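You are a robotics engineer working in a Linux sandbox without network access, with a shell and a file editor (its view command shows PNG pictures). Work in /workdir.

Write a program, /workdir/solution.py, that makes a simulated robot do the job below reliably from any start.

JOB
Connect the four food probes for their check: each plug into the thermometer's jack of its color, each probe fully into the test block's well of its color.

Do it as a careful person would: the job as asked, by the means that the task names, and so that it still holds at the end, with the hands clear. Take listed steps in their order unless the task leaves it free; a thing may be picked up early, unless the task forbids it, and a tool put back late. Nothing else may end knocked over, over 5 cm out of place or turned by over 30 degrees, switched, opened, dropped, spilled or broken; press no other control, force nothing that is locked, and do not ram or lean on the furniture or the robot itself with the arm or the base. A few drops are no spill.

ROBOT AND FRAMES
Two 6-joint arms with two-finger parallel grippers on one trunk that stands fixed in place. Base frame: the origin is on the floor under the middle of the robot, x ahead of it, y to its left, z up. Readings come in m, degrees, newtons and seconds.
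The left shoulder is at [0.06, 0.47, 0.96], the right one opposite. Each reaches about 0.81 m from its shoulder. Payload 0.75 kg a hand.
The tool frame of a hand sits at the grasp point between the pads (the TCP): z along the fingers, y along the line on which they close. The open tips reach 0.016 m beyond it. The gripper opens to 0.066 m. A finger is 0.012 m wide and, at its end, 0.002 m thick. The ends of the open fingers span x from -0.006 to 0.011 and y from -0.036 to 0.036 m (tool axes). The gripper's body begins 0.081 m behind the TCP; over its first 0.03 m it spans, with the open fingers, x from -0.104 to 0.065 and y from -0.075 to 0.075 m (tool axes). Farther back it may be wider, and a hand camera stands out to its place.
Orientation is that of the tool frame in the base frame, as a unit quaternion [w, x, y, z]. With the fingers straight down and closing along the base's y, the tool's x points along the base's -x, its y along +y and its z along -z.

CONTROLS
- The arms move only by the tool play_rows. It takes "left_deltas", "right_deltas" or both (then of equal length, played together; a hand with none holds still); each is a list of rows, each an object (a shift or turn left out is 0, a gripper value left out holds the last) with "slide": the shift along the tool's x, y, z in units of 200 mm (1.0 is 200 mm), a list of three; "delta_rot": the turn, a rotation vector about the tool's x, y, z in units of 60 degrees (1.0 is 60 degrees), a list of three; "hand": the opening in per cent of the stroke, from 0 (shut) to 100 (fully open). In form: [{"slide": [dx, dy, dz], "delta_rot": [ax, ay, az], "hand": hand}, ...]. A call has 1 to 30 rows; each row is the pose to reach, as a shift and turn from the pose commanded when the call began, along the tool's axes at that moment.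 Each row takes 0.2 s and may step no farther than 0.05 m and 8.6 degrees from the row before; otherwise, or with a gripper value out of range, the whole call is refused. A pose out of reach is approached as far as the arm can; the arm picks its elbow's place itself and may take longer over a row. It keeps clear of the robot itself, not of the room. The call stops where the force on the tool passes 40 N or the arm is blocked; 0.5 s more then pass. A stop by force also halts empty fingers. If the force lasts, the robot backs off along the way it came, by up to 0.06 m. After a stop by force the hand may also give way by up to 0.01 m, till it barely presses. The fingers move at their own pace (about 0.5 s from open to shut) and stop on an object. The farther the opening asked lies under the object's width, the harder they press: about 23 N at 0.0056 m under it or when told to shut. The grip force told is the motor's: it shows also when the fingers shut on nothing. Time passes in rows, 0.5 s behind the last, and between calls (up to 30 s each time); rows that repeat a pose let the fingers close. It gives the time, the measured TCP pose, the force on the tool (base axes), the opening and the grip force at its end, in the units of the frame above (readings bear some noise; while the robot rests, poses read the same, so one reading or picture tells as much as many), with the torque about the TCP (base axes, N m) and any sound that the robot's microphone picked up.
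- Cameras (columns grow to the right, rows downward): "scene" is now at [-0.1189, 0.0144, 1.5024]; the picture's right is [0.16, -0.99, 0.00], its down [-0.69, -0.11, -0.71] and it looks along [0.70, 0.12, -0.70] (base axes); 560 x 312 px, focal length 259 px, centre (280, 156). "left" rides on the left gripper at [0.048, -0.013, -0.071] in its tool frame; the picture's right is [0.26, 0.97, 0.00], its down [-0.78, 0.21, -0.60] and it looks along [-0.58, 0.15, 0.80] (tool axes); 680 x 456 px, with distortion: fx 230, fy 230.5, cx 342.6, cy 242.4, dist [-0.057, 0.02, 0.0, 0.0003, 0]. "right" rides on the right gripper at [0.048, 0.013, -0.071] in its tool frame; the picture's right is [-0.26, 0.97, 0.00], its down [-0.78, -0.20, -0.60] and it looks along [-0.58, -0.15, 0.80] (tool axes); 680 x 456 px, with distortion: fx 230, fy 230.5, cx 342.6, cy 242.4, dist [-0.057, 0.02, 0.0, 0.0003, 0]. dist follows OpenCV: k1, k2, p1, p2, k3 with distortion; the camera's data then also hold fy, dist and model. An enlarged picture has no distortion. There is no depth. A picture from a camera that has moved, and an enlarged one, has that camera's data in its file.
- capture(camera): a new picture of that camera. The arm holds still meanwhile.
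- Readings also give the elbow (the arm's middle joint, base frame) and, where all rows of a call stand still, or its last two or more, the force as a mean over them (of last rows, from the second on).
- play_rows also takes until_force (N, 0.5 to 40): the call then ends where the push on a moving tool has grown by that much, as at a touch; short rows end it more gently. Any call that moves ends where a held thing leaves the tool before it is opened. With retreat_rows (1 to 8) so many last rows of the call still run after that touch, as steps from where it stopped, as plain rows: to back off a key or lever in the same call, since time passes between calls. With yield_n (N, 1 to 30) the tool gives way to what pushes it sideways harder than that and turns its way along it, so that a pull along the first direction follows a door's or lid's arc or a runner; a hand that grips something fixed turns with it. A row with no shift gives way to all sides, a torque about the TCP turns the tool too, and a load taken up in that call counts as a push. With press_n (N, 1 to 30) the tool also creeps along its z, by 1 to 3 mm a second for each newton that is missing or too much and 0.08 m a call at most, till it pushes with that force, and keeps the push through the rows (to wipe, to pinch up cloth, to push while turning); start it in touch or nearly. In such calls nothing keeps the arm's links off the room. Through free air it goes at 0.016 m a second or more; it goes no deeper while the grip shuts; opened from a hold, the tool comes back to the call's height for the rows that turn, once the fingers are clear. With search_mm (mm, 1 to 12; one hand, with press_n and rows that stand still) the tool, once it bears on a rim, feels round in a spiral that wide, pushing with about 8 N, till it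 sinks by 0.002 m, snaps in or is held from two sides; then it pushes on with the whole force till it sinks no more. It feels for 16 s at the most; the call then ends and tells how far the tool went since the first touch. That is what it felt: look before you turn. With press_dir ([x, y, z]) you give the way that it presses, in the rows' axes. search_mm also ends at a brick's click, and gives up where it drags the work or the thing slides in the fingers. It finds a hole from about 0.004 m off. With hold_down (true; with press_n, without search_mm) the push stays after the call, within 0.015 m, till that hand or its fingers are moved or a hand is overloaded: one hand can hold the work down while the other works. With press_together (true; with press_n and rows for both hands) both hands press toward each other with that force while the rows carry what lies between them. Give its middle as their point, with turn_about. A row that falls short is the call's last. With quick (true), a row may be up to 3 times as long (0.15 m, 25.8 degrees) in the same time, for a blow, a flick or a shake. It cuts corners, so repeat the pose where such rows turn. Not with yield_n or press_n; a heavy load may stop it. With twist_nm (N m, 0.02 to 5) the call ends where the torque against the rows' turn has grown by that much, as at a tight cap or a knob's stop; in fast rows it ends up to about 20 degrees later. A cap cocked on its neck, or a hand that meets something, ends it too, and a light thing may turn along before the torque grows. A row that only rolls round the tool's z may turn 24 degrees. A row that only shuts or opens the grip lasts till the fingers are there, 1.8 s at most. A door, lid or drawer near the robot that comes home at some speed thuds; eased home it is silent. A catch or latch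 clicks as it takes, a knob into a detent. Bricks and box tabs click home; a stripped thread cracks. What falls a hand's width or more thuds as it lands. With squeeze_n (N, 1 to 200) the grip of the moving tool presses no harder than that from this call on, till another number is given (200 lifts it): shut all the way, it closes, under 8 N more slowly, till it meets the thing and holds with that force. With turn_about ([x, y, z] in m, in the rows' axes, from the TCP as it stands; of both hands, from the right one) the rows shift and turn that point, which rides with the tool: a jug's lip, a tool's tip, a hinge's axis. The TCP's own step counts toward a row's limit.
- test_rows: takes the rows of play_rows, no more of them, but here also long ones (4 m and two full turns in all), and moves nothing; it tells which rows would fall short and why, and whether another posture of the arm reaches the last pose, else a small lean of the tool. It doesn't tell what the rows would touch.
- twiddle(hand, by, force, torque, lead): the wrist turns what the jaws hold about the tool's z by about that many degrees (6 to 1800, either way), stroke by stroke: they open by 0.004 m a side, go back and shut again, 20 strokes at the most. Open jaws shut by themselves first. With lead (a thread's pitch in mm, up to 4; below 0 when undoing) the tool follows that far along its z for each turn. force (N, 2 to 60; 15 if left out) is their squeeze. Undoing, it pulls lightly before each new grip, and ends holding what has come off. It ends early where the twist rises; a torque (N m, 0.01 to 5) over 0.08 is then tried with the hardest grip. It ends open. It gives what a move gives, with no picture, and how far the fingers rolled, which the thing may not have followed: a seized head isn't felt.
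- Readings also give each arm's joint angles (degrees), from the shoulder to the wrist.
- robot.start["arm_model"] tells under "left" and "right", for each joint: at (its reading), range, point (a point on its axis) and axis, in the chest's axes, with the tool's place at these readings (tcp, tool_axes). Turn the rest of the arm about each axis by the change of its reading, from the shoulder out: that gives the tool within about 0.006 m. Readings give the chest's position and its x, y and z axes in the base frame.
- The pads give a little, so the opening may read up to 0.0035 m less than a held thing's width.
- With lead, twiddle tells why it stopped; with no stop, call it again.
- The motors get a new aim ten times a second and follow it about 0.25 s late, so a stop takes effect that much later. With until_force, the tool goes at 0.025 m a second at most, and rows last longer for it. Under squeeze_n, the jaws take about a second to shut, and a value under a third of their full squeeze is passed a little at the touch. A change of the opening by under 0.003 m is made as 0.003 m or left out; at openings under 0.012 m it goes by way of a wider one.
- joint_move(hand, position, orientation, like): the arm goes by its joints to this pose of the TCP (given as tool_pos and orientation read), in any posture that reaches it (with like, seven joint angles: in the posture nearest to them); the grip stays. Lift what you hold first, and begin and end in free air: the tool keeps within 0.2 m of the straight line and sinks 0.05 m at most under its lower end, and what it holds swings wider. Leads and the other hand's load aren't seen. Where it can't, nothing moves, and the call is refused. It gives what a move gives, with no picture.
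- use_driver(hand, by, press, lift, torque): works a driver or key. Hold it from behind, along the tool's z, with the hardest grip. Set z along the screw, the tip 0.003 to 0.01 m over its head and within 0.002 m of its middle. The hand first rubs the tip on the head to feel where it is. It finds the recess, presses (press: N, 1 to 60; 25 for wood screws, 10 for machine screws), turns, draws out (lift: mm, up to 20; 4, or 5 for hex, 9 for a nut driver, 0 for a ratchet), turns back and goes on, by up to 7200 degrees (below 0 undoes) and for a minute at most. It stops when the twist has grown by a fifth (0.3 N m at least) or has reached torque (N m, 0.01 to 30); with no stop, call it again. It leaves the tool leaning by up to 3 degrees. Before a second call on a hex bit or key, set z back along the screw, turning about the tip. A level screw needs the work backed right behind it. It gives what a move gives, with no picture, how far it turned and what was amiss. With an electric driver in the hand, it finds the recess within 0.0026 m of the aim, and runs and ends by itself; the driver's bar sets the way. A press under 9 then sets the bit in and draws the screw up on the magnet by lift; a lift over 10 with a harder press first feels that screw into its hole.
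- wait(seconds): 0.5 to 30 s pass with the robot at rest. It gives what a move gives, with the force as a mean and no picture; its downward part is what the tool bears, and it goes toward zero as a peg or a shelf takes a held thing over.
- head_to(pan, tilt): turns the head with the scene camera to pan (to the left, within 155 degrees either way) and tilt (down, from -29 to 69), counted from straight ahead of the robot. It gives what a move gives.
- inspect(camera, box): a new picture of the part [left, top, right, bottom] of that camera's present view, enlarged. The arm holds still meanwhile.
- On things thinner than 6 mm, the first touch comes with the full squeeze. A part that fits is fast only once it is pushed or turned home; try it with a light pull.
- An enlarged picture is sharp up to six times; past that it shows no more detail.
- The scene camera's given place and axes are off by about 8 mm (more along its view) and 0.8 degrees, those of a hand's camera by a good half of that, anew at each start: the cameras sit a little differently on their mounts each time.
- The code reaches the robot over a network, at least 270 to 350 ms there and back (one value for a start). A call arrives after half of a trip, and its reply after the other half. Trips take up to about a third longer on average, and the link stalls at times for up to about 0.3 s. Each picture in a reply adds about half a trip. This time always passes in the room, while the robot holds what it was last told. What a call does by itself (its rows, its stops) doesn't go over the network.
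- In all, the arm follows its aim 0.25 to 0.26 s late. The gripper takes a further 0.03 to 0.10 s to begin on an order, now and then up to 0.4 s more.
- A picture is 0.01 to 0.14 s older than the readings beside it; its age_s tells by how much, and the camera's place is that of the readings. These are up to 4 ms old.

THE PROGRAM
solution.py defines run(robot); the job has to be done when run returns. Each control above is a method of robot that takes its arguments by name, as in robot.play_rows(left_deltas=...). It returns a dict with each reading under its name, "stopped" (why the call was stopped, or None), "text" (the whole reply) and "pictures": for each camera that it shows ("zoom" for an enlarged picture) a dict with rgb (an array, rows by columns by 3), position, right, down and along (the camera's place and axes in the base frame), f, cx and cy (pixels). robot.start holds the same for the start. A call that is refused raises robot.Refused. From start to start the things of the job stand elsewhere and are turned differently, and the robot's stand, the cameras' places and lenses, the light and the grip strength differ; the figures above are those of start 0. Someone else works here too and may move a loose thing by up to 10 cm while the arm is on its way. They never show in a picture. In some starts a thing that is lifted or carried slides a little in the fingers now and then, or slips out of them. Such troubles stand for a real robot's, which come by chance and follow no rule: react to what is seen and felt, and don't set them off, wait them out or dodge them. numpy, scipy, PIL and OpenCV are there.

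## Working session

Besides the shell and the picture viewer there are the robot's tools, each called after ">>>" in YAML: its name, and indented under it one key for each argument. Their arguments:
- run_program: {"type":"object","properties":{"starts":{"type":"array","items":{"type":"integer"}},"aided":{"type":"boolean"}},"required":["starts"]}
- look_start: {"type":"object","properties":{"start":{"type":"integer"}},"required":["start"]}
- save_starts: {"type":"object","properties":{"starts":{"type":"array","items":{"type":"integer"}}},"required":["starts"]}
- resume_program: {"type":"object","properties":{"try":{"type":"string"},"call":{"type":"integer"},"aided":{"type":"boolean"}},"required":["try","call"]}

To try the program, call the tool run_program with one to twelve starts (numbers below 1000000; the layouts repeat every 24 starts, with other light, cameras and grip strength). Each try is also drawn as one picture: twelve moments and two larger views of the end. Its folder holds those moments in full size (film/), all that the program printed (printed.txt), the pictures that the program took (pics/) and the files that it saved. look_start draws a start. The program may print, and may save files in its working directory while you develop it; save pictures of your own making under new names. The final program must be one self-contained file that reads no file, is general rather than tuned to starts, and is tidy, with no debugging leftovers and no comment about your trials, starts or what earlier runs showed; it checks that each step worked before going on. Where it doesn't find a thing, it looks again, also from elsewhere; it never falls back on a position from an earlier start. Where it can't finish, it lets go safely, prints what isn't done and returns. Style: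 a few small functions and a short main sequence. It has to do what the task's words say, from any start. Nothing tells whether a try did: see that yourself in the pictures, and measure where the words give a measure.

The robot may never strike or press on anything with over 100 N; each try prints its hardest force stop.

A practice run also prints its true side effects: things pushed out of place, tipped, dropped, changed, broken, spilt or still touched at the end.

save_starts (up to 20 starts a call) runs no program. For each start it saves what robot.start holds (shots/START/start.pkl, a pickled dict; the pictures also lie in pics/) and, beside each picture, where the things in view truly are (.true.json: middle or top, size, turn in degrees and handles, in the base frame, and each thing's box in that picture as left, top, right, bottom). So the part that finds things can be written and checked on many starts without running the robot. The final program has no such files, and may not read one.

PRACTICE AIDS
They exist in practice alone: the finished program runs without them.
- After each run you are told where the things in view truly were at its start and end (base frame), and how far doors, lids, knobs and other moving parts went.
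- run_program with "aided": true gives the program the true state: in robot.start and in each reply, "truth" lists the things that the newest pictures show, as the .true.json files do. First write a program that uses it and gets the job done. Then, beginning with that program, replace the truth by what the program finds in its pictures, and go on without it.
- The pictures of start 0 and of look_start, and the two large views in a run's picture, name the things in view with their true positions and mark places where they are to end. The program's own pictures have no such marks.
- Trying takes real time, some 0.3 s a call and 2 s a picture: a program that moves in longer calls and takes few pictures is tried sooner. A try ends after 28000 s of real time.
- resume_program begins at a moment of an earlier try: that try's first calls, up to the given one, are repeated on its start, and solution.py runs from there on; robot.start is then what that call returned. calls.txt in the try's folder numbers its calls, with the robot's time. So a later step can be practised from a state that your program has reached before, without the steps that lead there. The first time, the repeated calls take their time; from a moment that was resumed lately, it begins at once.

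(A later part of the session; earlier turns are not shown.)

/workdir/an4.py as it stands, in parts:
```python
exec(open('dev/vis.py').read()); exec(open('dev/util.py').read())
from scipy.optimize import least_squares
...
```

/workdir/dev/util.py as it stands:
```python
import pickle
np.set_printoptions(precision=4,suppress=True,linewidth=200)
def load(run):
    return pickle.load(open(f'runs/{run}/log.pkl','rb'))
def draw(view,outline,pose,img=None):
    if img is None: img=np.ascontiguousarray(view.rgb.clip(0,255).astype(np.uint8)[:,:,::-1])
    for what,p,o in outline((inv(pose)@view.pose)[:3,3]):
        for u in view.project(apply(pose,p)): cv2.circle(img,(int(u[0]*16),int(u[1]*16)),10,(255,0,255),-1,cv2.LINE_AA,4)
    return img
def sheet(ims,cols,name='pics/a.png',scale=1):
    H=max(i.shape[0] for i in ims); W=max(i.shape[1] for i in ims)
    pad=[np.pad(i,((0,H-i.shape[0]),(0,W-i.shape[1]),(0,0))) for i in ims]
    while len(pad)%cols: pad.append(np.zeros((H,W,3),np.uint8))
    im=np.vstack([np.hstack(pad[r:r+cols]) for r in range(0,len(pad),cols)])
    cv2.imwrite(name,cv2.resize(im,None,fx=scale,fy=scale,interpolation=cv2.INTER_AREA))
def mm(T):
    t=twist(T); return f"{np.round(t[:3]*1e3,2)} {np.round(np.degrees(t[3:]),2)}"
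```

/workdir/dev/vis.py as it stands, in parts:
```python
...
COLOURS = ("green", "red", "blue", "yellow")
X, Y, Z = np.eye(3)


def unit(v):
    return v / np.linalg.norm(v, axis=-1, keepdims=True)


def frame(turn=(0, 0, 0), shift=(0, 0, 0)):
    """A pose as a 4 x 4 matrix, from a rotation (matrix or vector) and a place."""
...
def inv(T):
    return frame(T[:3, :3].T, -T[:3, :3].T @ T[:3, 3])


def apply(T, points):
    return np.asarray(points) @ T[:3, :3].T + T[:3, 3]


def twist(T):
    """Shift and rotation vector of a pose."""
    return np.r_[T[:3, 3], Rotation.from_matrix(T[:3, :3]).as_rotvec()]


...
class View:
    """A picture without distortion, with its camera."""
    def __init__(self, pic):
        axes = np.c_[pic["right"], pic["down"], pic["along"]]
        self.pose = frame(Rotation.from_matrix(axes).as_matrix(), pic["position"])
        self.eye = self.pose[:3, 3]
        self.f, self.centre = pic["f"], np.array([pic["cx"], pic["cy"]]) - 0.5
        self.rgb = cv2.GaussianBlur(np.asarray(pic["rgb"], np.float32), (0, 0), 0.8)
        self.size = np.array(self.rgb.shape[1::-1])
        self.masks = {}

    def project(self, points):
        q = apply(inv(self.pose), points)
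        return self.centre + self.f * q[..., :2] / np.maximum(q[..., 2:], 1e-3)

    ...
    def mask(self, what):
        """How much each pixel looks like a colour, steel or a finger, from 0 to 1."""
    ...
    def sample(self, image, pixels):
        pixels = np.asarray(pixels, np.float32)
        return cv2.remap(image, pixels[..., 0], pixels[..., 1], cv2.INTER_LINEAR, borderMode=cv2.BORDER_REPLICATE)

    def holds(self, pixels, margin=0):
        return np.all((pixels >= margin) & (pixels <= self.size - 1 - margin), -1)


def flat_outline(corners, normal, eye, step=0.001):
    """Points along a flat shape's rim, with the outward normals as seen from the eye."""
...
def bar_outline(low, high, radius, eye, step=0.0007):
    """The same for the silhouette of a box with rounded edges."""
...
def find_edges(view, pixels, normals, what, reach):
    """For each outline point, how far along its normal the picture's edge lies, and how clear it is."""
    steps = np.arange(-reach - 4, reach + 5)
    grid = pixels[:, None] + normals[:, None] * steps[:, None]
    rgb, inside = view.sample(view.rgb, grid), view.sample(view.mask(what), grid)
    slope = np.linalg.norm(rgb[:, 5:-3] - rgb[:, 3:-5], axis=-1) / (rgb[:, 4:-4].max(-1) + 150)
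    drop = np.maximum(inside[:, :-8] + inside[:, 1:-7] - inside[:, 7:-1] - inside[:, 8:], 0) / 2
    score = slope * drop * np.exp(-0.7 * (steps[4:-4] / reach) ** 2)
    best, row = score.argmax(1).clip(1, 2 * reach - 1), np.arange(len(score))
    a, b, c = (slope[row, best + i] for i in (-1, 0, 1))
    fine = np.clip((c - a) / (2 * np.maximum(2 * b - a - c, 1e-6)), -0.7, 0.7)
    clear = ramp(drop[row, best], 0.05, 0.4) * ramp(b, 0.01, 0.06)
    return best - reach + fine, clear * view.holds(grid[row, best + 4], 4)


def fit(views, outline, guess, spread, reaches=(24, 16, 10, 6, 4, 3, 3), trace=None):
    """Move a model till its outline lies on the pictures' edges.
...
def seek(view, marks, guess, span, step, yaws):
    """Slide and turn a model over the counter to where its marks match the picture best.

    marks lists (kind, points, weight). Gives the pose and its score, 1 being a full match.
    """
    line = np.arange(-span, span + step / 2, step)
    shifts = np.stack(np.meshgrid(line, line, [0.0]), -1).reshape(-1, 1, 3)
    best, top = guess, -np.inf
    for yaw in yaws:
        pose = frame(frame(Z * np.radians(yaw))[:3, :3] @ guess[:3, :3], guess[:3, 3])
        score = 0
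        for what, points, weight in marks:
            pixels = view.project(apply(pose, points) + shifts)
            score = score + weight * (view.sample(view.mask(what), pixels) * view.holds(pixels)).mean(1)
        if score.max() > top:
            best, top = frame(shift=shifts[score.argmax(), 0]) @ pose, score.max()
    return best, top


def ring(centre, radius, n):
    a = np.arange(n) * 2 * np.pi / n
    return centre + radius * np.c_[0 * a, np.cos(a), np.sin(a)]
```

View /workdir/pics/a.png

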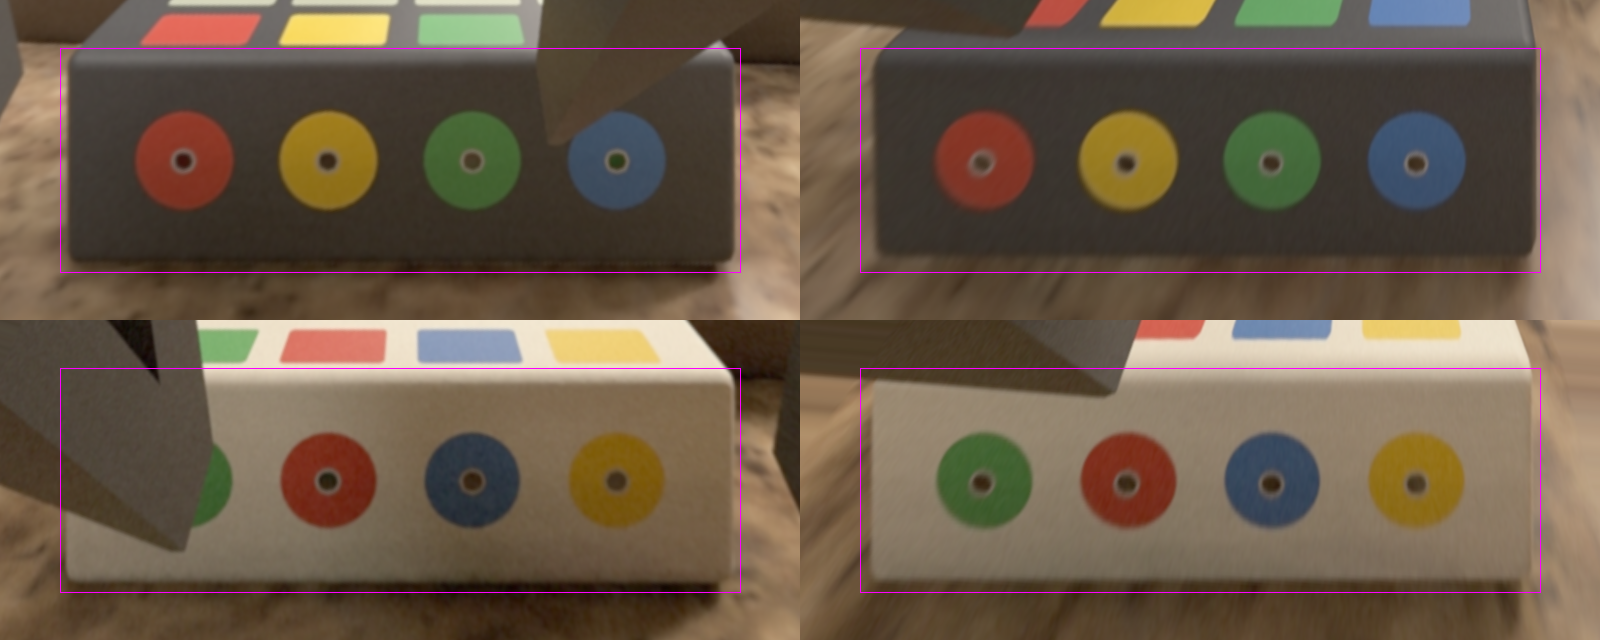

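```bash
cd /workdir; python3 - <<'E'
s=open('dev/vis.py').read()
s=s.replace("""    slope = np.linalg.norm(rgb[:, 5:-3] - rgb[:, 3:-5], axis=-1) / (rgb[:, 4:-4].max(-1) + 150)
""","""    slope = np.linalg.norm(rgb[:, 5:-3] - rgb[:, 3:-5], axis=-1) / (rgb.max(-1).mean(1, keepdims=True) + 150)
""")
open('dev/vis.py','w').write(s)
E
cat > dev/shape.py <<'E'


def part_outline(shape, colour):
    """Silhouette of a plug or probe. Its frame: x along the pin, the origin where the pin leaves the body."""
    length, width, edge, pin, radius, point = shape
    half = width / 2

    def outline(eye):
        body = bar_outline([-length, -half, -half], [0, half, half], edge, eye)
        axis = np.outer(np.arange(0, pin - 0.003, 0.0005), X)
        across = unit(np.cross(X, -eye))
        sides = np.vstack([axis + radius * across, axis - radius * across])
        outs = np.repeat([across, -across], len(axis), 0)
        end = X * (pin - point)
        ahead = unit(np.cross(end - eye, across))
        a = np.linspace(-0.7, 0.7, 15)[:, None]
        cap = np.cos(a) * ahead * np.sign(ahead[0]) + np.sin(a) * across
        points, outs = np.vstack([sides, end + point * cap]), np.vstack([outs, cap])
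        at_face = points + (eye - points) * (points[:, :1] / (points[:, :1] - eye[0]))
        seen = (eye[0] > 0) | (np.abs(at_face[:, 1:]).max(1) > half + 0.001)
        return [(colour, *body), ("steel", points[seen], outs[seen])]
    return outline


def part_marks(shape, colour):
    length, width, _, pin, _, _ = shape
    along, half = np.linspace(-length + 0.003, -0.002, 8), width / 2
    body = [[x, y, half] for x in along for y in (-0.004, 0, 0.004)]
    boot = [[-length - x, 0, 0] for x in (0.003, 0.006, 0.009)]
    beside = [[x, y, 0] for x in along for y in (-0.014, 0.014)]
    ahead = [[x, y, half] for x in (0.006, 0.009) for y in (-0.004, 0, 0.004)]
    behind = [[-length - 0.011, y, 0] for y in (-0.007, 0.007)]
    return [(colour, np.array(p, float), w) for p, w in
            ((body, 0.8), (boot, 0.2), (beside, -0.3), (ahead, -0.3), (behind, -0.2))]
E
cat > an5.py <<'E'
exec(open('dev/vis.py').read()); exec(open('dev/util.py').read()); exec(open('dev/shape.py').read())
from scipy.optimize import least_squares
from scipy.spatial import cKDTree
ims=[]
for kind,S0 in (('plug',[.028,.013,.0015,.014,.0017,.0015]),('probe',[.05,.014,.0015,.045,.0018,.0015])):
    views=[]; S=np.array(S0)
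    for run in ('007_start1','007_start21'):
        L=load(run); T={t['name']:t for t in L[0][2]['truth']}
        for name,kw,r,cmd in L:
            if kind in r.get('tag',''):
                col=r['tag'].split()[0]; v=View(r['pictures']['zoom']); c=np.array(T[r['tag']]['centre']); ends=np.array(T[col+' lead']['corners'])
                e=ends[np.argmin(np.linalg.norm(ends-c,axis=1))]; d=c-e
                B=frame([0,0,np.arctan2(d[1],d[0])],e)@frame(shift=[S[0]+.008,0,0])
                P,sc=seek(v,part_marks(S,col),B,0.025,0.0015,range(-15,16,5))
                views.append([v,P,B,col,sc])
    for it in range(4):
        data=[]
        for w in views:
            tr=[]; w[1],sh=fit([w[0]],part_outline(S,w[3]),w[1],[.02]*3+[.1]*3,trace=tr,reaches=(24,16,12,8,8,8) if it<2 else (6,4,4))
            data.append([(px+n*g[:,None])[(c>.5)] for j,(v,what,px,n,g,c) in enumerate(tr)])
        def res(x):
            S=x[:6]*1e-3; S[1]=S0[1]; out=[]
            for k,(w,d) in enumerate(zip(views,data)):
                P=w[1]@frame(x[9+6*k:12+6*k]*1e-2,x[6+6*k:9+6*k]*1e-3); cam=inv(P)@w[0].pose
                for px,(what,p,o) in zip(d,part_outline(S,w[3])(cam[:3,3])):
                    u=w[0].project(apply(P,p)); n=unit(o@cam[:3,:2]); i=cKDTree(u).query(px)[1]
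                    out.append(((px-u[i])*n[i]).sum(1))
            return np.concatenate(out)
        x=np.r_[S*1e3,np.zeros(6*len(views))]
        for k in range(5):
            r0=res(x); J=np.array([(res(x+e*.02)-r0)/.02 for e in np.eye(len(x))]).T; J=np.clip(J,-30,30)
            W=1/(1+(r0/(3 if it<2 else .7))**2)
            x-=np.linalg.solve((J.T*W)@J+np.eye(len(x)),(J.T*W)@r0)
        S=x[:6]*1e-3; print(kind,x[:6],np.median(abs(res(x))))
    for k,w in enumerate(views):
        w[1],sh=fit([w[0]],part_outline(S,w[3]),w[1],[.02]*3+[.1]*3); print(round(w[4],2),mm(inv(w[2])@w[1]),{a:round(float(b),2) for a,b in sh.items()})
        if k in (0,1,5): ims.append(draw(w[0],part_outline(S,w[3]),w[1]))
sheet(ims,3,scale=.8)
E
rm pics/a.png; python3 an5.py
```

```text
plug [28.0157 13.      1.7814 13.346   0.6216  0.1822] 0.2758044656366363
plug [27.9585 13.      2.0705 13.353   0.4581  1.8064] 0.23360469600698286
plug [27.9726 13.      2.0722 13.5225  0.43    1.374 ] 0.18120362867524054
plug [28.0103 13.      2.1104 13.5094  0.4266  1.5928] 0.1775152213899588
1.0 [3.08 5.96 1.33] [-0.72 -2.16 -4.89] {np.str_('steel'): 0.5, np.str_('yellow'): 0.89}
1.0 [ 7.45 -3.47  0.76] [-0.35  0.03 -4.54] {np.str_('steel'): 0.23, np.str_('yellow'): 0.91}
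1.0 [7.3  0.98 0.21] [-1.12 -1.45 -4.39] {np.str_('steel'): 0.39, np.str_('yellow'): 0.9}
1.0 [3.45 7.18 1.35] [-0.71 -1.91 -2.86] {np.str_('steel'): 0.64, np.str_('blue'): 0.91}
1.0 [ 7.35 -2.37  0.26] [-0.32  1.43 -2.78] {np.str_('steel'): 0.68, np.str_('blue'): 0.91}
1.0 [ 7.38  2.24 -0.11] [-0.92 -1.66 -2.42] {np.str_('steel'): 0.59, np.str_('blue'): 0.91}
1.0 [ 9.96 -2.37 -2.07] [-0.5  -2.94 -0.58] {np.str_('steel'): 0.62, np.str_('yellow'): 0.91}
1.0 [10.91 -5.71 -1.35] [-0.04 -1.07 -1.31] {np.str_('steel'): 0.89, np.str_('yellow'): 0.9}
1.0 [ 9.55 -1.18 -2.38] [ 1.06 -1.97 -1.13] {np.str_('steel'): 0.67, np.str_('yellow'): 0.89}
1.0 [ 9.1   0.85 -1.96] [ 0.63 -4.29  1.3 ] {np.str_('steel'): 0.67, np.str_('blue'): 0.9}
1.0 [10.71 -3.13 -1.61] [ 0.79 -2.2   0.78] {np.str_('steel'): 0.79, np.str_('blue'): 0.91}
1.0 [ 8.72  0.67 -2.25] [-2.46 -1.59  0.63] {np.str_('steel'): 0.2, np.str_('blue'): 0.89}
probe [50.5003 14.      1.9895 45.4459  0.9424 -1.0707] 0.3546264448471005
probe [51.2014 14.      1.7625 44.9381  0.5371  0.2066] 0.36939347355397084
probe [51.2796 14.      1.4761 44.8003  0.5141  1.4552] 0.29158962676961386
probe [51.6704 14.      1.2388 44.7409  0.5155 -1.7765] 0.28279554311166205
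0.72 [2.12 7.97 3.  ] [0.34 1.62 2.17] {np.str_('steel'): 0.73, np.str_('yellow'): 0.52}
1.0 [-5.24  1.91 -2.13] [ 0.68 -2.81  2.63] {np.str_('steel'): 0.76, np.str_('yellow'): 0.9}
0.88 [-4.59  1.72 -3.12] [-5.46 -3.    2.73] {np.str_('steel'): 0.73, np.str_('yellow'): 0.68}
0.7 [5.29 6.23 1.07] [ 1.93 -0.22  0.77] {np.str_('steel'): 0.6, np.str_('blue'): 0.54}
1.0 [-7.21  0.8  -3.36] [ 9.15 -3.14  0.45] {np.str_('steel'): 0.93, np.str_('blue'): 0.94}
0.8 [ 3.92  0.93 -0.99] [ 4.07 -0.44  0.75] {np.str_('steel'): 0.68, np.str_('blue'): 0.61}
0.73 [ 4.74 -7.02  2.59] [-1.75  2.36 -3.49] {np.str_('steel'): 0.61, np.str_('yellow'): 0.55}
1.0 [-5.13 -7.25 -1.13] [-2.4  -0.59 -3.7 ] {np.str_('steel'): 0.63, np.str_('yellow'): 0.93}
0.84 [14.35 -7.15  4.24] [-5.51  0.27 -3.21] {np.str_('steel'): 0.37, np.str_('yellow'): 0.49}
0.73 [ 3.17 -6.09  4.77] [-2.59  2.76 -4.05] {np.str_('steel'): 0.64, np.str_('blue'): 0.5}
1.0 [-5.33 -6.62 -2.37] [-1.71  1.8  -3.91] {np.str_('steel'): 0.63, np.str_('blue'): 0.95}
0.9 [-6.27 -5.28  0.61] [ 4.53  2.36 -4.59] {np.str_('steel'): 0.78, np.str_('blue'): 0.85}
```

View /workdir/pics/a.png

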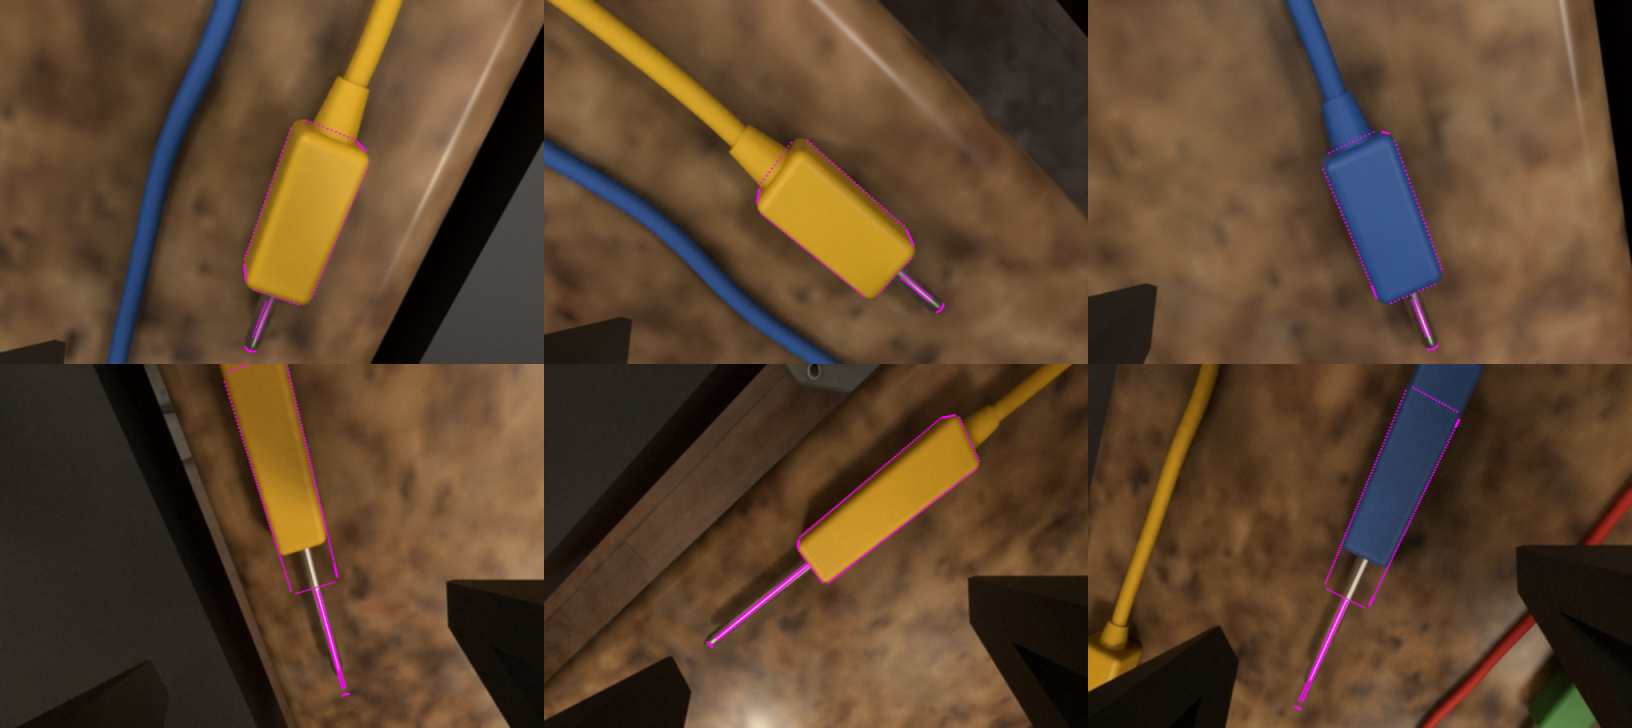

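```bash
cd /workdir; python3 - <<'E'
s=open('dev/vis.py').read()
s=s.replace("""        self.rgb = cv2.GaussianBlur(np.asarray(pic["rgb"], np.float32), (0, 0), 0.8)
""","""        self.rgb = cv2.GaussianBlur(np.asarray(pic["rgb"], np.float32), (0, 0), 0.8)
        self.light = cv2.GaussianBlur((np.asarray(pic["rgb"], np.float32) / 255) ** GAMMA, (0, 0), 0.8)
""")
s=s.replace("X, Y, Z = np.eye(3)\n","X, Y, Z = np.eye(3)\nGAMMA = 2.2\n")
s=s.replace("view.sample(view.rgb, grid), view","view.sample(view.light, grid), view")
s=s.replace("(rgb.max(-1).mean(1, keepdims=True) + 150)","(rgb.max((1, 2))[:, None] + 0.02)")
s=s.replace("score = score + weight * (view.sample(view.mask(what), pixels) * view.holds(pixels)).mean(1)","score = score + weight * np.where(view.holds(pixels), view.sample(view.mask(what), pixels), 0.5).mean(1)")
open('dev/vis.py','w').write(s)
E
for g in 1.0 2.2; do sed "s/^from scipy.optimize.*/&\nGAMMA=$g/" an4.py > /tmp/a4.py; python3 /tmp/a4.py | grep -E "^(bench|test)"; done
sed -i 's/for px,(what,p,o) in zip(d,part_outline(S,w\[3\])(cam\[:3,3\])):/for px,(what,p,o) in zip(d[:1],part_outline(S,w[3])(cam[:3,3])):/; s/fit(\[w\[0\]\],part_outline(S,w\[3\])/fit([w[0]],lambda e:part_outline(S,w[3])(e)[:1]/; s/for it in range(4)/for it in range(3)/' an5.py
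for g in 1.0 2.2; do sed "s/^from scipy.optimize.*/&\nGAMMA=$g/" an5.py > /tmp/a5.py; python3 /tmp/a5.py | grep -E "^(plug|probe)"; done
```

```text
bench thermometer [12.1108 26.1829  5.2269 22.0357 13.8114] 12.268099052660615
bench thermometer [12.1274 26.16    5.143  21.8986 13.8122] 96.47552180135574
test block [11.9942 26.1382  5.4904 21.8333 13.6996] 10.701116069705702
test block [11.9889 26.0936  5.4415 21.7828 13.6988] 93.19252533588867
bench thermometer [11.973  26.1325  5.3763 21.9294 13.7151] 1.6501726006457498
bench thermometer [11.979  26.1014  5.3142 21.824  13.714 ] 3.2661757988833
test block [12.079  26.2112  5.3604 21.8901 13.7573] 7.102146006439253
test block [12.081  26.1308  5.3475 21.8407 13.7603] 93.23719663259561
plug [27.9251 13.      1.7773 14.      1.7     1.5   ] 0.13490537026741933
plug [27.8999 13.      1.9404 14.      1.7     1.5   ] 0.11584331557297019
plug [27.9757 13.      2.0493 14.      1.7     1.5   ] 0.08389956216257269
probe [50.6272 14.      2.0112 45.      1.8     1.5   ] 0.11931370160061544
probe [51.1256 14.      1.7647 45.      1.8     1.5   ] 0.10290394354001586
probe [51.1168 14.      1.5993 45.      1.8     1.5   ] 0.08691535100096698
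plug [28.1146 13.      1.5615 14.      1.7     1.5   ] 0.19162465690145775
plug [28.1532 13.      1.5294 14.      1.7     1.5   ] 0.21348963887263556
plug [28.2137 13.      1.608  14.      1.7     1.5   ] 0.13465200336431346
probe [51.0114 14.      2.0629 45.      1.8     1.5   ] 0.17680863497230404
probe [51.369 14.     1.906 45.     1.8    1.5  ] 0.17540396400396724
probe [51.4041 14.      1.6308 45.      1.8     1.5   ] 0.12375984990084293
```

```bash
cd /workdir; sed -i 's/^GAMMA = 2.2/GAMMA = 1.6/' dev/vis.py; cat >> dev/shape.py <<'E'


PITCH, DISC, TOP = 0.036, 0.01204, 0.02613
LABEL = np.array([[0.00535, -0.01373, TOP], [0.02185, -0.01373, TOP], [0.02185, 0.01373, TOP], [0.00535, 0.01373, TOP]])


def sockets(order):
    return {colour: Y * (1.5 - i) * PITCH for i, colour in enumerate(order)}


def box_outline(order):
    def outline(eye):
        return [(colour, *flat_outline(shape, None, eye)) for colour, at in sockets(order).items()
                for shape in (ring(at, DISC, 72), LABEL + at)]
    return outline


def box_marks(order):
    label = np.array([[x, y, TOP] for x in (0.009, 0.018) for y in (-0.01, 0, 0.01)])
    return [(colour, points, 1 / 8) for colour, at in sockets(order).items() for points in (ring(at, 0.008, 8), label + at)]
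E
cat > dev/arm.py <<'E'


LOG = []
DOWN = np.diag([-1.0, 1.0, -1.0])
JOINTS = [0, 1, 3, 4, 5, 6]


def between(a, b, share):
    turn = Rotation.from_matrix(b[:3, :3] @ a[:3, :3].T).as_rotvec()
    return frame(frame(turn * share)[:3, :3] @ a[:3, :3], a[:3, 3] + share * (b[:3, 3] - a[:3, 3]))


def moved(pose, shift):
    return frame(shift=shift) @ pose


class Arm:
    """One arm: its readings, the pose it was last told, its camera and its kinematics."""

    def __init__(self, robot, name):
        self.robot, self.name = robot, name
        self.read(robot.start)
        self.aim = self.pose
        pic, model = robot.start["pictures"][name], robot.start["arm_model"][name]
        self.camera = View(pic)
        self.mount = inv(self.pose) @ self.camera.pose
        chest = np.array(robot.start["chest position"])
        self.zero = np.radians(model["at"])[JOINTS]
        self.limits = np.radians(model["range"])[JOINTS]
        self.pivots, self.axes = np.array(model["point"])[JOINTS] + chest, unit(np.array(model["axis"])[JOINTS])
        self.tool = frame(Rotation.from_matrix(np.transpose(model["tool_axes"])).as_matrix(), model["tcp"] + chest)

    def read(self, reply):
        w, x, y, z = reply[self.name + "_orientation"]
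        self.pose = frame(Rotation.from_quat([x, y, z, w]).as_matrix(), reply[self.name + "_tool_pos"])
        self.joints = np.radians(reply[self.name + "_joint angles"])[JOINTS]
        self.force = np.array(reply[self.name + "_ft_force"])
        self.gap, self.stopped = reply[self.name + "_finger_gap"], reply["stopped"]
        self.reply = reply

    def call(self, control, **arguments):
        reply = getattr(self.robot, control)(**arguments)
        self.read(reply)
        LOG.append((control, arguments, dict(reply), self.aim.copy()))
        return reply

    def forward(self, joints):
        """The tool's pose at these joint angles, and the Jacobian."""
        T, lines = np.eye(4), []
        for axis, pivot, angle in zip(self.axes, self.pivots, joints - self.zero):
            lines.append((T[:3, :3] @ axis, apply(T, pivot)))
            turn = cv2.Rodrigues(axis * angle)[0]
            T = T @ frame(turn, pivot - turn @ pivot)
        T = T @ self.tool
        axes, pivots = np.array(lines).transpose(1, 0, 2)
        return T, np.c_[np.cross(axes, T[:3, 3] - pivots), axes].T

    def jump(self, pose):
        x, y, z, w = Rotation.from_matrix(pose[:3, :3]).as_quat().tolist()
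        self.call("joint_move", hand=self.name, position=pose[:3, 3].tolist(), orientation=[w, x, y, z])
        self.aim = pose

    def play(self, poses, gap=None, **options):
        for first in range(0, len(poses), 30):
            rows = []
            for pose in poses[first:first + 30]:
                step = twist(inv(self.aim) @ pose)
                rows.append({"slide": (step[:3] / 0.2).tolist(), "delta_rot": (np.degrees(step[3:]) / 60).tolist()})
                if gap is not None:
                    rows[-1]["hand"] = float(np.clip(100 * gap / 0.066, 0, 100))
            self.aim = pose
            self.call("play_rows", **{self.name + "_deltas": rows}, **options)

    def rows(self, start, goal, step):
        way = twist(inv(start) @ goal)
        n = int(max(1, np.ceil(np.linalg.norm(way[:3]) / step), np.ceil(np.degrees(np.linalg.norm(way[3:])) / 8)))
        return [between(start, goal, (i + 1) / n) for i in range(n)]

    def go(self, goal, step=0.03, gap=None, hold=0, **options):
        self.play(self.rows(self.aim, goal, step) + [goal] * hold, gap, **options)

    def look(self, points, margin=15):
        """An enlarged picture of the hand's camera that holds these points."""
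        self.camera.pose = self.pose @ self.mount
        pixels = np.clip(self.camera.project(points), 0, self.camera.size)
        middle, half = (pixels.max(0) + pixels.min(0)) / 2, np.ptp(pixels, axis=0) / 2 + margin
        half = self.camera.size / 2 * np.clip(np.max(2 * half / self.camera.size), 1 / 6, 1)
        middle = np.clip(middle, half, self.camera.size - half)
        view = View(self.call("inspect", camera=self.name, box=np.r_[middle - half, middle + half].round().tolist())["pictures"]["zoom"])
        return view

    def rep(self, tag=""):
        print(tag, "t", self.reply["time_s"], "pos", self.pose[:3, 3], "err", mm(frame(self.pose[:3, :3] @ self.aim[:3, :3].T, self.pose[:3, 3] - self.aim[:3, 3])), "F", self.force, "gap", self.gap, self.stopped or "", self.reply.get("sound", ""))
E
cat > dev/e4.py <<'E'
ORD={'bench thermometer':('red','yellow','green','blue'),'test block':('green','red','blue','yellow')}
SH={'plug':(.02805,.013,.0018,.014,.0017,.0015),'probe':(.0512,.014,.0017,.0445,.0017,.0015)}
def tag(t,**k): LOG[-1][2].update(tag=t,**k)
def run(robot):
  try:
    T={t['name']:t for t in robot.start['truth']}
    col='yellow'
    for h,kind,box in (('left','plug','bench thermometer'),('right','probe','test block')):
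        a=Arm(robot,h); S=SH[kind]; body=lambda e:part_outline(S,col)(e)[:1]
        ext=np.array([[x,y,z] for x in (-S[0]-.008,S[3]) for y in (-.008,.008) for z in (-.008,.008)])
        t=T[box]; B=frame([0,0,np.radians(t['yaw']+90)],t['centre'])@frame(shift=[-0.039,0,0.002])
        c=np.array(T[col+' '+kind]['centre']); ends=np.array(T[col+' lead']['corners'])
        e=ends[np.argmin(np.linalg.norm(ends-c,axis=1))]; d=c-e
        P=frame([0,0,np.arctan2(d[1],d[0])],e)@frame(shift=[S[0]+.008,0,0])
        G=frame(DOWN,[-0.015 if kind=='plug' else -0.025,0,0.0095])
        a.jump(moved(P@G,Z*.06)); a.go(moved(P@G,Z*.03),gap=.035)
        v=a.look(apply(P,ext),40); P,sc=seek(v,part_marks(S,col),P,.02,.0015,range(-10,11,5)); P,sh=fit([v],body,P,[.02]*3+[.1]*3); tag('part',fit=P)
        P=frame([0,0,np.arctan2(P[1,0],P[0,0])],P[:3,3])
        a.go(moved(P@G,Z*.02)); a.go(moved(P@G,-Z*.015),step=.004,until_force=3); a.aim=frame(a.aim[:3,:3],a.pose[:3,3]); a.rep('touch')
        a.go(moved(a.aim,Z*.003),gap=0,hold=3); H=inv(a.pose)@P
        a.go(moved(a.aim,Z*.05))
        v=a.look(apply(a.pose@H,ext),30); P,sc=seek(v,part_marks(S,col),a.pose@H,.008,.001,[0]); P,sh=fit([v],body,P,[.005]*3+[.05]*3); tag('held',fit=P)
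        H=inv(a.pose)@P; Hc=inv(v.pose)@P; print('H',mm(inv(G@np.eye(4))@inv(H)),sh)
        at=frame(shift=sockets(ORD[box])[col]); sext=np.vstack([ring(at[:3,3],.016,8),LABEL+at[:3,3]])
        A=B@at@frame(shift=[-S[3]-.02,0,0])@inv(H)
        a.go(moved(A,Z*.02-X*.02))
        for it,off in enumerate((.02,.01,.004,.004,.004,.004,.004)):
            back=moved(A,-B[:3,0]*.03)
            a.play(a.rows(a.aim,back,.03)+[back]+a.rows(back,A,.006)); a.rep('servo')
            v=a.look(np.vstack([apply(a.pose@H,ext),apply(B,sext)]),10 if it else 40)
            if it==0: B,sc=seek(v,box_marks(ORD[box]),B,.025,.0015,[0]); print(sc)
            B,shb=fit([v],box_outline(ORD[box]),B,[.01]*3+[.05]*3)
            P,sh=fit([v],body,v.pose@Hc,[.005]*3+[.05]*3,reaches=(10,6,4,3,3)); tag('servo',fit=P,box=B)
            print('  inhand',mm(inv(Hc)@inv(v.pose)@P),round(sh[col],2),round(shb[col],2))
            tip=inv(B@at)@P@frame(shift=X*S[3]); print('  tip',mm(tip))
            nxt=(.01,.004,.004,.004,.004,.004,None)[it]
            if nxt is None or (it>=3 and np.hypot(*tip[1:3,3])<.0004): break
            A=B@at@frame(X*twist(tip)[3],[-S[3]-nxt,0,0])@inv(P)@A
        a.look(apply(P,[X*S[3]]),50); tag('tip',fit=P,box=B)
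        for k in range(14 if kind=='plug' else 18):
            a.go(moved(a.aim,B[:3,0]*(.003 if kind=='plug' else .004)),step=.001,hold=2); a.rep('push')
            if 'sound' in a.reply['text'] or 'click' in a.reply['text']: print([l for l in a.reply['text'].split('\n') if 'sound' in l or 'click' in l])
            if k%2==1:
                v=a.look(np.vstack([apply(a.pose@H,ext),apply(B,sext)]),10)
                B,shb=fit([v],box_outline(ORD[box]),B,[.01]*3+[.05]*3,reaches=(10,6,4,3,3)); P,sh=fit([v],body,v.pose@Hc,[.005]*3+[.05]*3,reaches=(10,6,4,3,3)); tag('push',fit=P,box=B)
                print('  part',mm(inv(B@at)@P),'inhand',mm(inv(Hc)@inv(v.pose)@P),[(t['name'],t['centre']) for t in a.reply['truth'] if t['name'] in (box,col+' '+kind)])
        a.go(a.aim,gap=.025,hold=3); a.go(moved(a.aim,Z*.08-X*.02))
        LOG.append(('capture',{},robot.inspect(camera='scene',box=[200,100,400,212]),None))
  finally:
    pickle.dump(LOG,open('log.pkl','wb'))
E
cat dev/vis.py dev/shape.py dev/util.py dev/arm.py dev/e4.py > solution.py
```

```text
(no output)
```

>>> run_program:
  starts: [0]
  aided: true

```text
start 0: the program crashed; ended at 4 s after 3 calls; force stops 0; side effects: none; picture: runs/008_start0/film.png
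truly, at the start (base frame, m): yellow lead middle [0.309, 0.043, 0.913]; yellow plug middle [0.301, 0.293, 0.916], turned -69.0 degrees; yellow probe middle [0.32, -0.233, 0.917], turned -148.0 degrees; blue lead middle [0.347, 0.079, 0.913]; blue plug middle [0.337, 0.329, 0.916], turned -79.0 degrees; blue probe middle [0.359, -0.197, 0.917], turned -151.0 degrees; red lead middle [0.405, 0.003, 0.913]; red plug middle [0.398, 0.252, 0.916], turned -42.0 degrees; red probe middle [0.397, -0.271, 0.917], turned -102.0 degrees; green lead middle [0.393, 0.153, 0.914]; green plug middle [0.371, 0.402, 0.916], turned -119.0 degrees; green probe middle [0.419, -0.121, 0.917], turned -85.0 degrees; bench thermometer middle [0.5, 0.2, 0.938], turned -91.0 degrees; test block middle [0.511, -0.074, 0.938], turned -87.0 degrees; measuring jug middle [0.675, 0.04, 0.982], turned 20.0 degrees
truly, at the end (base frame, m): yellow lead middle [0.309, 0.043, 0.913]; yellow plug middle [0.301, 0.293, 0.916], turned -69.0 degrees; yellow probe middle [0.32, -0.233, 0.917], turned -148.0 degrees; blue lead middle [0.347, 0.079, 0.913]; blue plug middle [0.337, 0.329, 0.916], turned -79.0 degrees; blue probe middle [0.359, -0.197, 0.917], turned -151.0 degrees; red lead middle [0.405, 0.003, 0.913]; red plug middle [0.398, 0.252, 0.916], turned -42.0 degrees; red probe middle [0.397, -0.271, 0.917], turned -102.0 degrees; green lead middle [0.393, 0.153, 0.914]; green probe middle [0.419, -0.121, 0.917], turned -85.0 degrees; bench thermometer middle [0.5, 0.2, 0.938], turned -91.0 degrees; test block middle [0.511, -0.074, 0.938], turned -87.0 degrees; steel roll-top box middle [0.756, 0.335, 1.002], turned 90.0 degrees; measuring jug middle [0.675, 0.04, 0.982], turned 20.0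 degrees
Traceback (most recent call last):
  File "solution.py", line 375, in run
    v=a.look(apply(P,ext),40); P,sc=seek(v,part_marks(S,col),P,.02,.0015,range(-10,11,5)); P,sh=fit([v],body,P,[.02]*3+[.1]*3); tag('part',fit=P)
  File "solution.py", line 354, in look
    view = View(self.call("inspect", camera=self.name, box=np.r_[middle - half, middle + half].round().tolist())["pictures"]["zoom"])
                ~~~~~~~~~^^^^^^^^^^^^^^^^^^^^^^^^^^^^^^^^^^^^^^^^^^^^^^^^^^^^^^^^^^^^^^^^^^^^^^^^^^^^^^^^^^^^^^^
  File "solution.py", line 308, in call
    self.read(reply)
    ~~~~~~~~~^^^^^^^
  File "solution.py", line 299, in read
    w, x, y, z = reply[self.name + "_orientation"]
                 ~~~~~^^^^^^^^^^^^^^^^^^^^^^^^^^^^
KeyError: 'left_orientation'
```

```bash
cd /workdir; python3 - <<'E'
s=open('dev/arm.py').read()
s=s.replace("""        self.read(reply)
        LOG""","""        if self.name + "_tool_pos" in reply:
            self.read(reply)
        LOG""")
s=s.replace("""["zoom"])
        return view""","""["zoom"])
        self.pose = view.pose @ inv(self.mount)
        return view""")
open('dev/arm.py','w').write(s)
E
sed -i "s/a.reply\['truth'\]/LOG[-1][2]['truth']/" dev/e4.py
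cat dev/vis.py dev/shape.py dev/util.py dev/arm.py dev/e4.py > solution.py
```

```text
(no output)
```

>>> run_program:
  starts: [0]
  aided: true

```text
start 0: the program ran to its end; ended at 154 s after 96 calls; force stops 0; side effects: none; picture: runs/009_start0/film.png
truly, at the start (base frame, m): yellow lead middle [0.309, 0.043, 0.913]; yellow plug middle [0.301, 0.293, 0.916], turned -69.0 degrees; yellow probe middle [0.32, -0.233, 0.917], turned -148.0 degrees; blue lead middle [0.347, 0.079, 0.913]; blue plug middle [0.337, 0.329, 0.916], turned -79.0 degrees; blue probe middle [0.359, -0.197, 0.917], turned -151.0 degrees; red lead middle [0.405, 0.003, 0.913]; red plug middle [0.398, 0.252, 0.916], turned -42.0 degrees; red probe middle [0.397, -0.271, 0.917], turned -102.0 degrees; green lead middle [0.393, 0.153, 0.914]; green plug middle [0.371, 0.402, 0.916], turned -119.0 degrees; green probe middle [0.419, -0.121, 0.917], turned -85.0 degrees; bench thermometer middle [0.5, 0.2, 0.938], turned -91.0 degrees; test block middle [0.511, -0.074, 0.938], turned -87.0 degrees; measuring jug middle [0.675, 0.04, 0.982], turned 20.0 degrees
truly, at the end (base frame, m): yellow lead middle [0.333, 0.069, 0.919]; yellow plug middle [0.467, 0.212, 0.94], turned -78.0 degrees; yellow probe middle [0.434, -0.116, 0.932], turned -176.0 degrees; blue lead middle [0.347, 0.079, 0.913]; blue plug middle [0.337, 0.329, 0.916], turned -78.0 degrees; blue probe middle [0.359, -0.197, 0.917], turned -153.0 degrees; red lead middle [0.405, 0.004, 0.913]; red plug middle [0.398, 0.253, 0.916], turned -82.0 degrees; red probe middle [0.397, -0.271, 0.917], turned 45.0 degrees; green lead middle [0.393, 0.155, 0.914]; green plug middle [0.371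, 0.403, 0.916], turned -53.0 degrees; green probe middle [0.42, -0.12, 0.917], turned -160.0 degrees; bench thermometer middle [0.521, 0.192, 0.938], turned -92.0 degrees; test block middle [0.524, -0.063, 0.938], turned -90.0 degrees; pomegranate middle [0.65, -0.095, 0.954], turned -90.0 degrees; measuring jug middle [0.675, 0.04, 0.982], turned 20.0 degrees
1  2.4  -0.82] F [-15.9  -7.9  -1.1] gap 0.0141  
push t 123.0 pos [ 0.4152 -0.1182  0.948 ] err [-18.08   9.02  -6.53] [-1.24  2.49  1.36] F [-11.   -4.6  -4.1] gap 0.013  
  part [-41.83  11.8   -0.53] [-4.68 -0.34  0.48] inhand [-2.73 -0.56  3.56] [-1.51 -2.48 -1.82] [('yellow probe', [0.432, -0.122, 0.942]), ('test block', [0.519, -0.068, 0.938])]
push t 125.9 pos [ 0.4168 -0.1159  0.9478] err [-20.48  11.27  -6.8 ] [-1.24  2.6   1.6 ] F [-15.1  -5.9  -4.4] gap 0.013  
push t 128.2 pos [ 0.419  -0.1139  0.9469] err [-22.28  13.22  -7.77] [-1.15  2.59  2.52] F [-13.5  -4.4  -4.7] gap 0.013  
  part [-40.74  18.96  -0.95] [-5.54 -0.71  1.49] inhand [-2.98 -0.58  4.04] [-2.04 -3.16 -1.95] [('yellow probe', [0.434, -0.117, 0.942]), ('test block', [0.523, -0.064, 0.938])]
push t 131.2 pos [ 0.42   -0.1114  0.9465] err [-25.28  15.68  -8.24] [-1.27  2.93  2.52] F [-16.   -6.2  -3.6] gap 0.013  
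push t 133.4 pos [ 0.4202 -0.1101  0.9458] err [-29.08  16.95  -9.02] [-1.51  3.27  2.4 ] F [-21.7  -9.7  -2.8] gap 0.013  
  part [-42.66  20.95  -0.4 ] [-5.78 -0.59  0.54] inhand [-3.53 -0.91  4.45] [-1.59 -4.14 -2.77] [('yellow probe', [0.435, -0.114, 0.941]), ('test block', [0.524, -0.063, 0.938])]
push t 136.5 pos [ 0.4208 -0.1089  0.9446] err [-32.47  18.11 -10.32] [-1.74  3.73  2.29] F [-24.1 -10.8  -3.6] gap 0.0131  
push t 138.6 pos [ 0.4216 -0.1073  0.9429] err [-35.67  19.67 -12.13] [-1.97  4.19  2.17] F [-25.9 -12.2  -4.7] gap 0.0134  
  part [-37.4   21.42  -6.88] [-4.97  1.14 -0.68] inhand [-2.84 -1.63  3.31] [ 0.38 -2.42 -4.11] [('yellow probe', [0.435, -0.112, 0.939]), ('test block', [0.524, -0.063, 0.938])]
push t 141.5 pos [ 0.4224 -0.1058  0.9412] err [-38.87  21.16 -13.87] [-2.21  4.64  2.17] F [-29.5 -14.1  -6.3] gap 0.0138  
push t 143.8 pos [ 0.424  -0.1033  0.942 ] err [-41.27  23.66 -13.11] [-2.1   4.76  2.17] F [-31.2 -14.4  -5.3] gap 0.0142  
  part [-38.65  24.43  -8.59] [-3.04  2.68 -3.72] inhand [-4.06 -2.88  1.44] [ 2.63 -1.75 -7.  ] [('yellow probe', [0.435, -0.108, 0.938]), ('test block', [0.524, -0.063, 0.938])]
push t 146.6 pos [ 0.4304 -0.1025  0.9429] err [-38.87  24.45 -12.29] [-1.62  4.31  1.72] F [-26.5 -12.2  -4.4] gap 0.0142  
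push t 148.8 pos [ 0.4331 -0.1019  0.9432] err [-40.17  25.04 -12.06] [-1.97  4.65  1.72] F [-30.9 -14.3  -3.2] gap 0.0142  
  part [-26.65  25.24  -4.79] [-4.47  3.84 -4.37] inhand [-0.77 -3.4   3.82] [ 1.11 -0.6  -7.4 ] [('yellow probe', [0.435, -0.108, 0.938]), ('test block', [0.524, -0.063, 0.938])]
```

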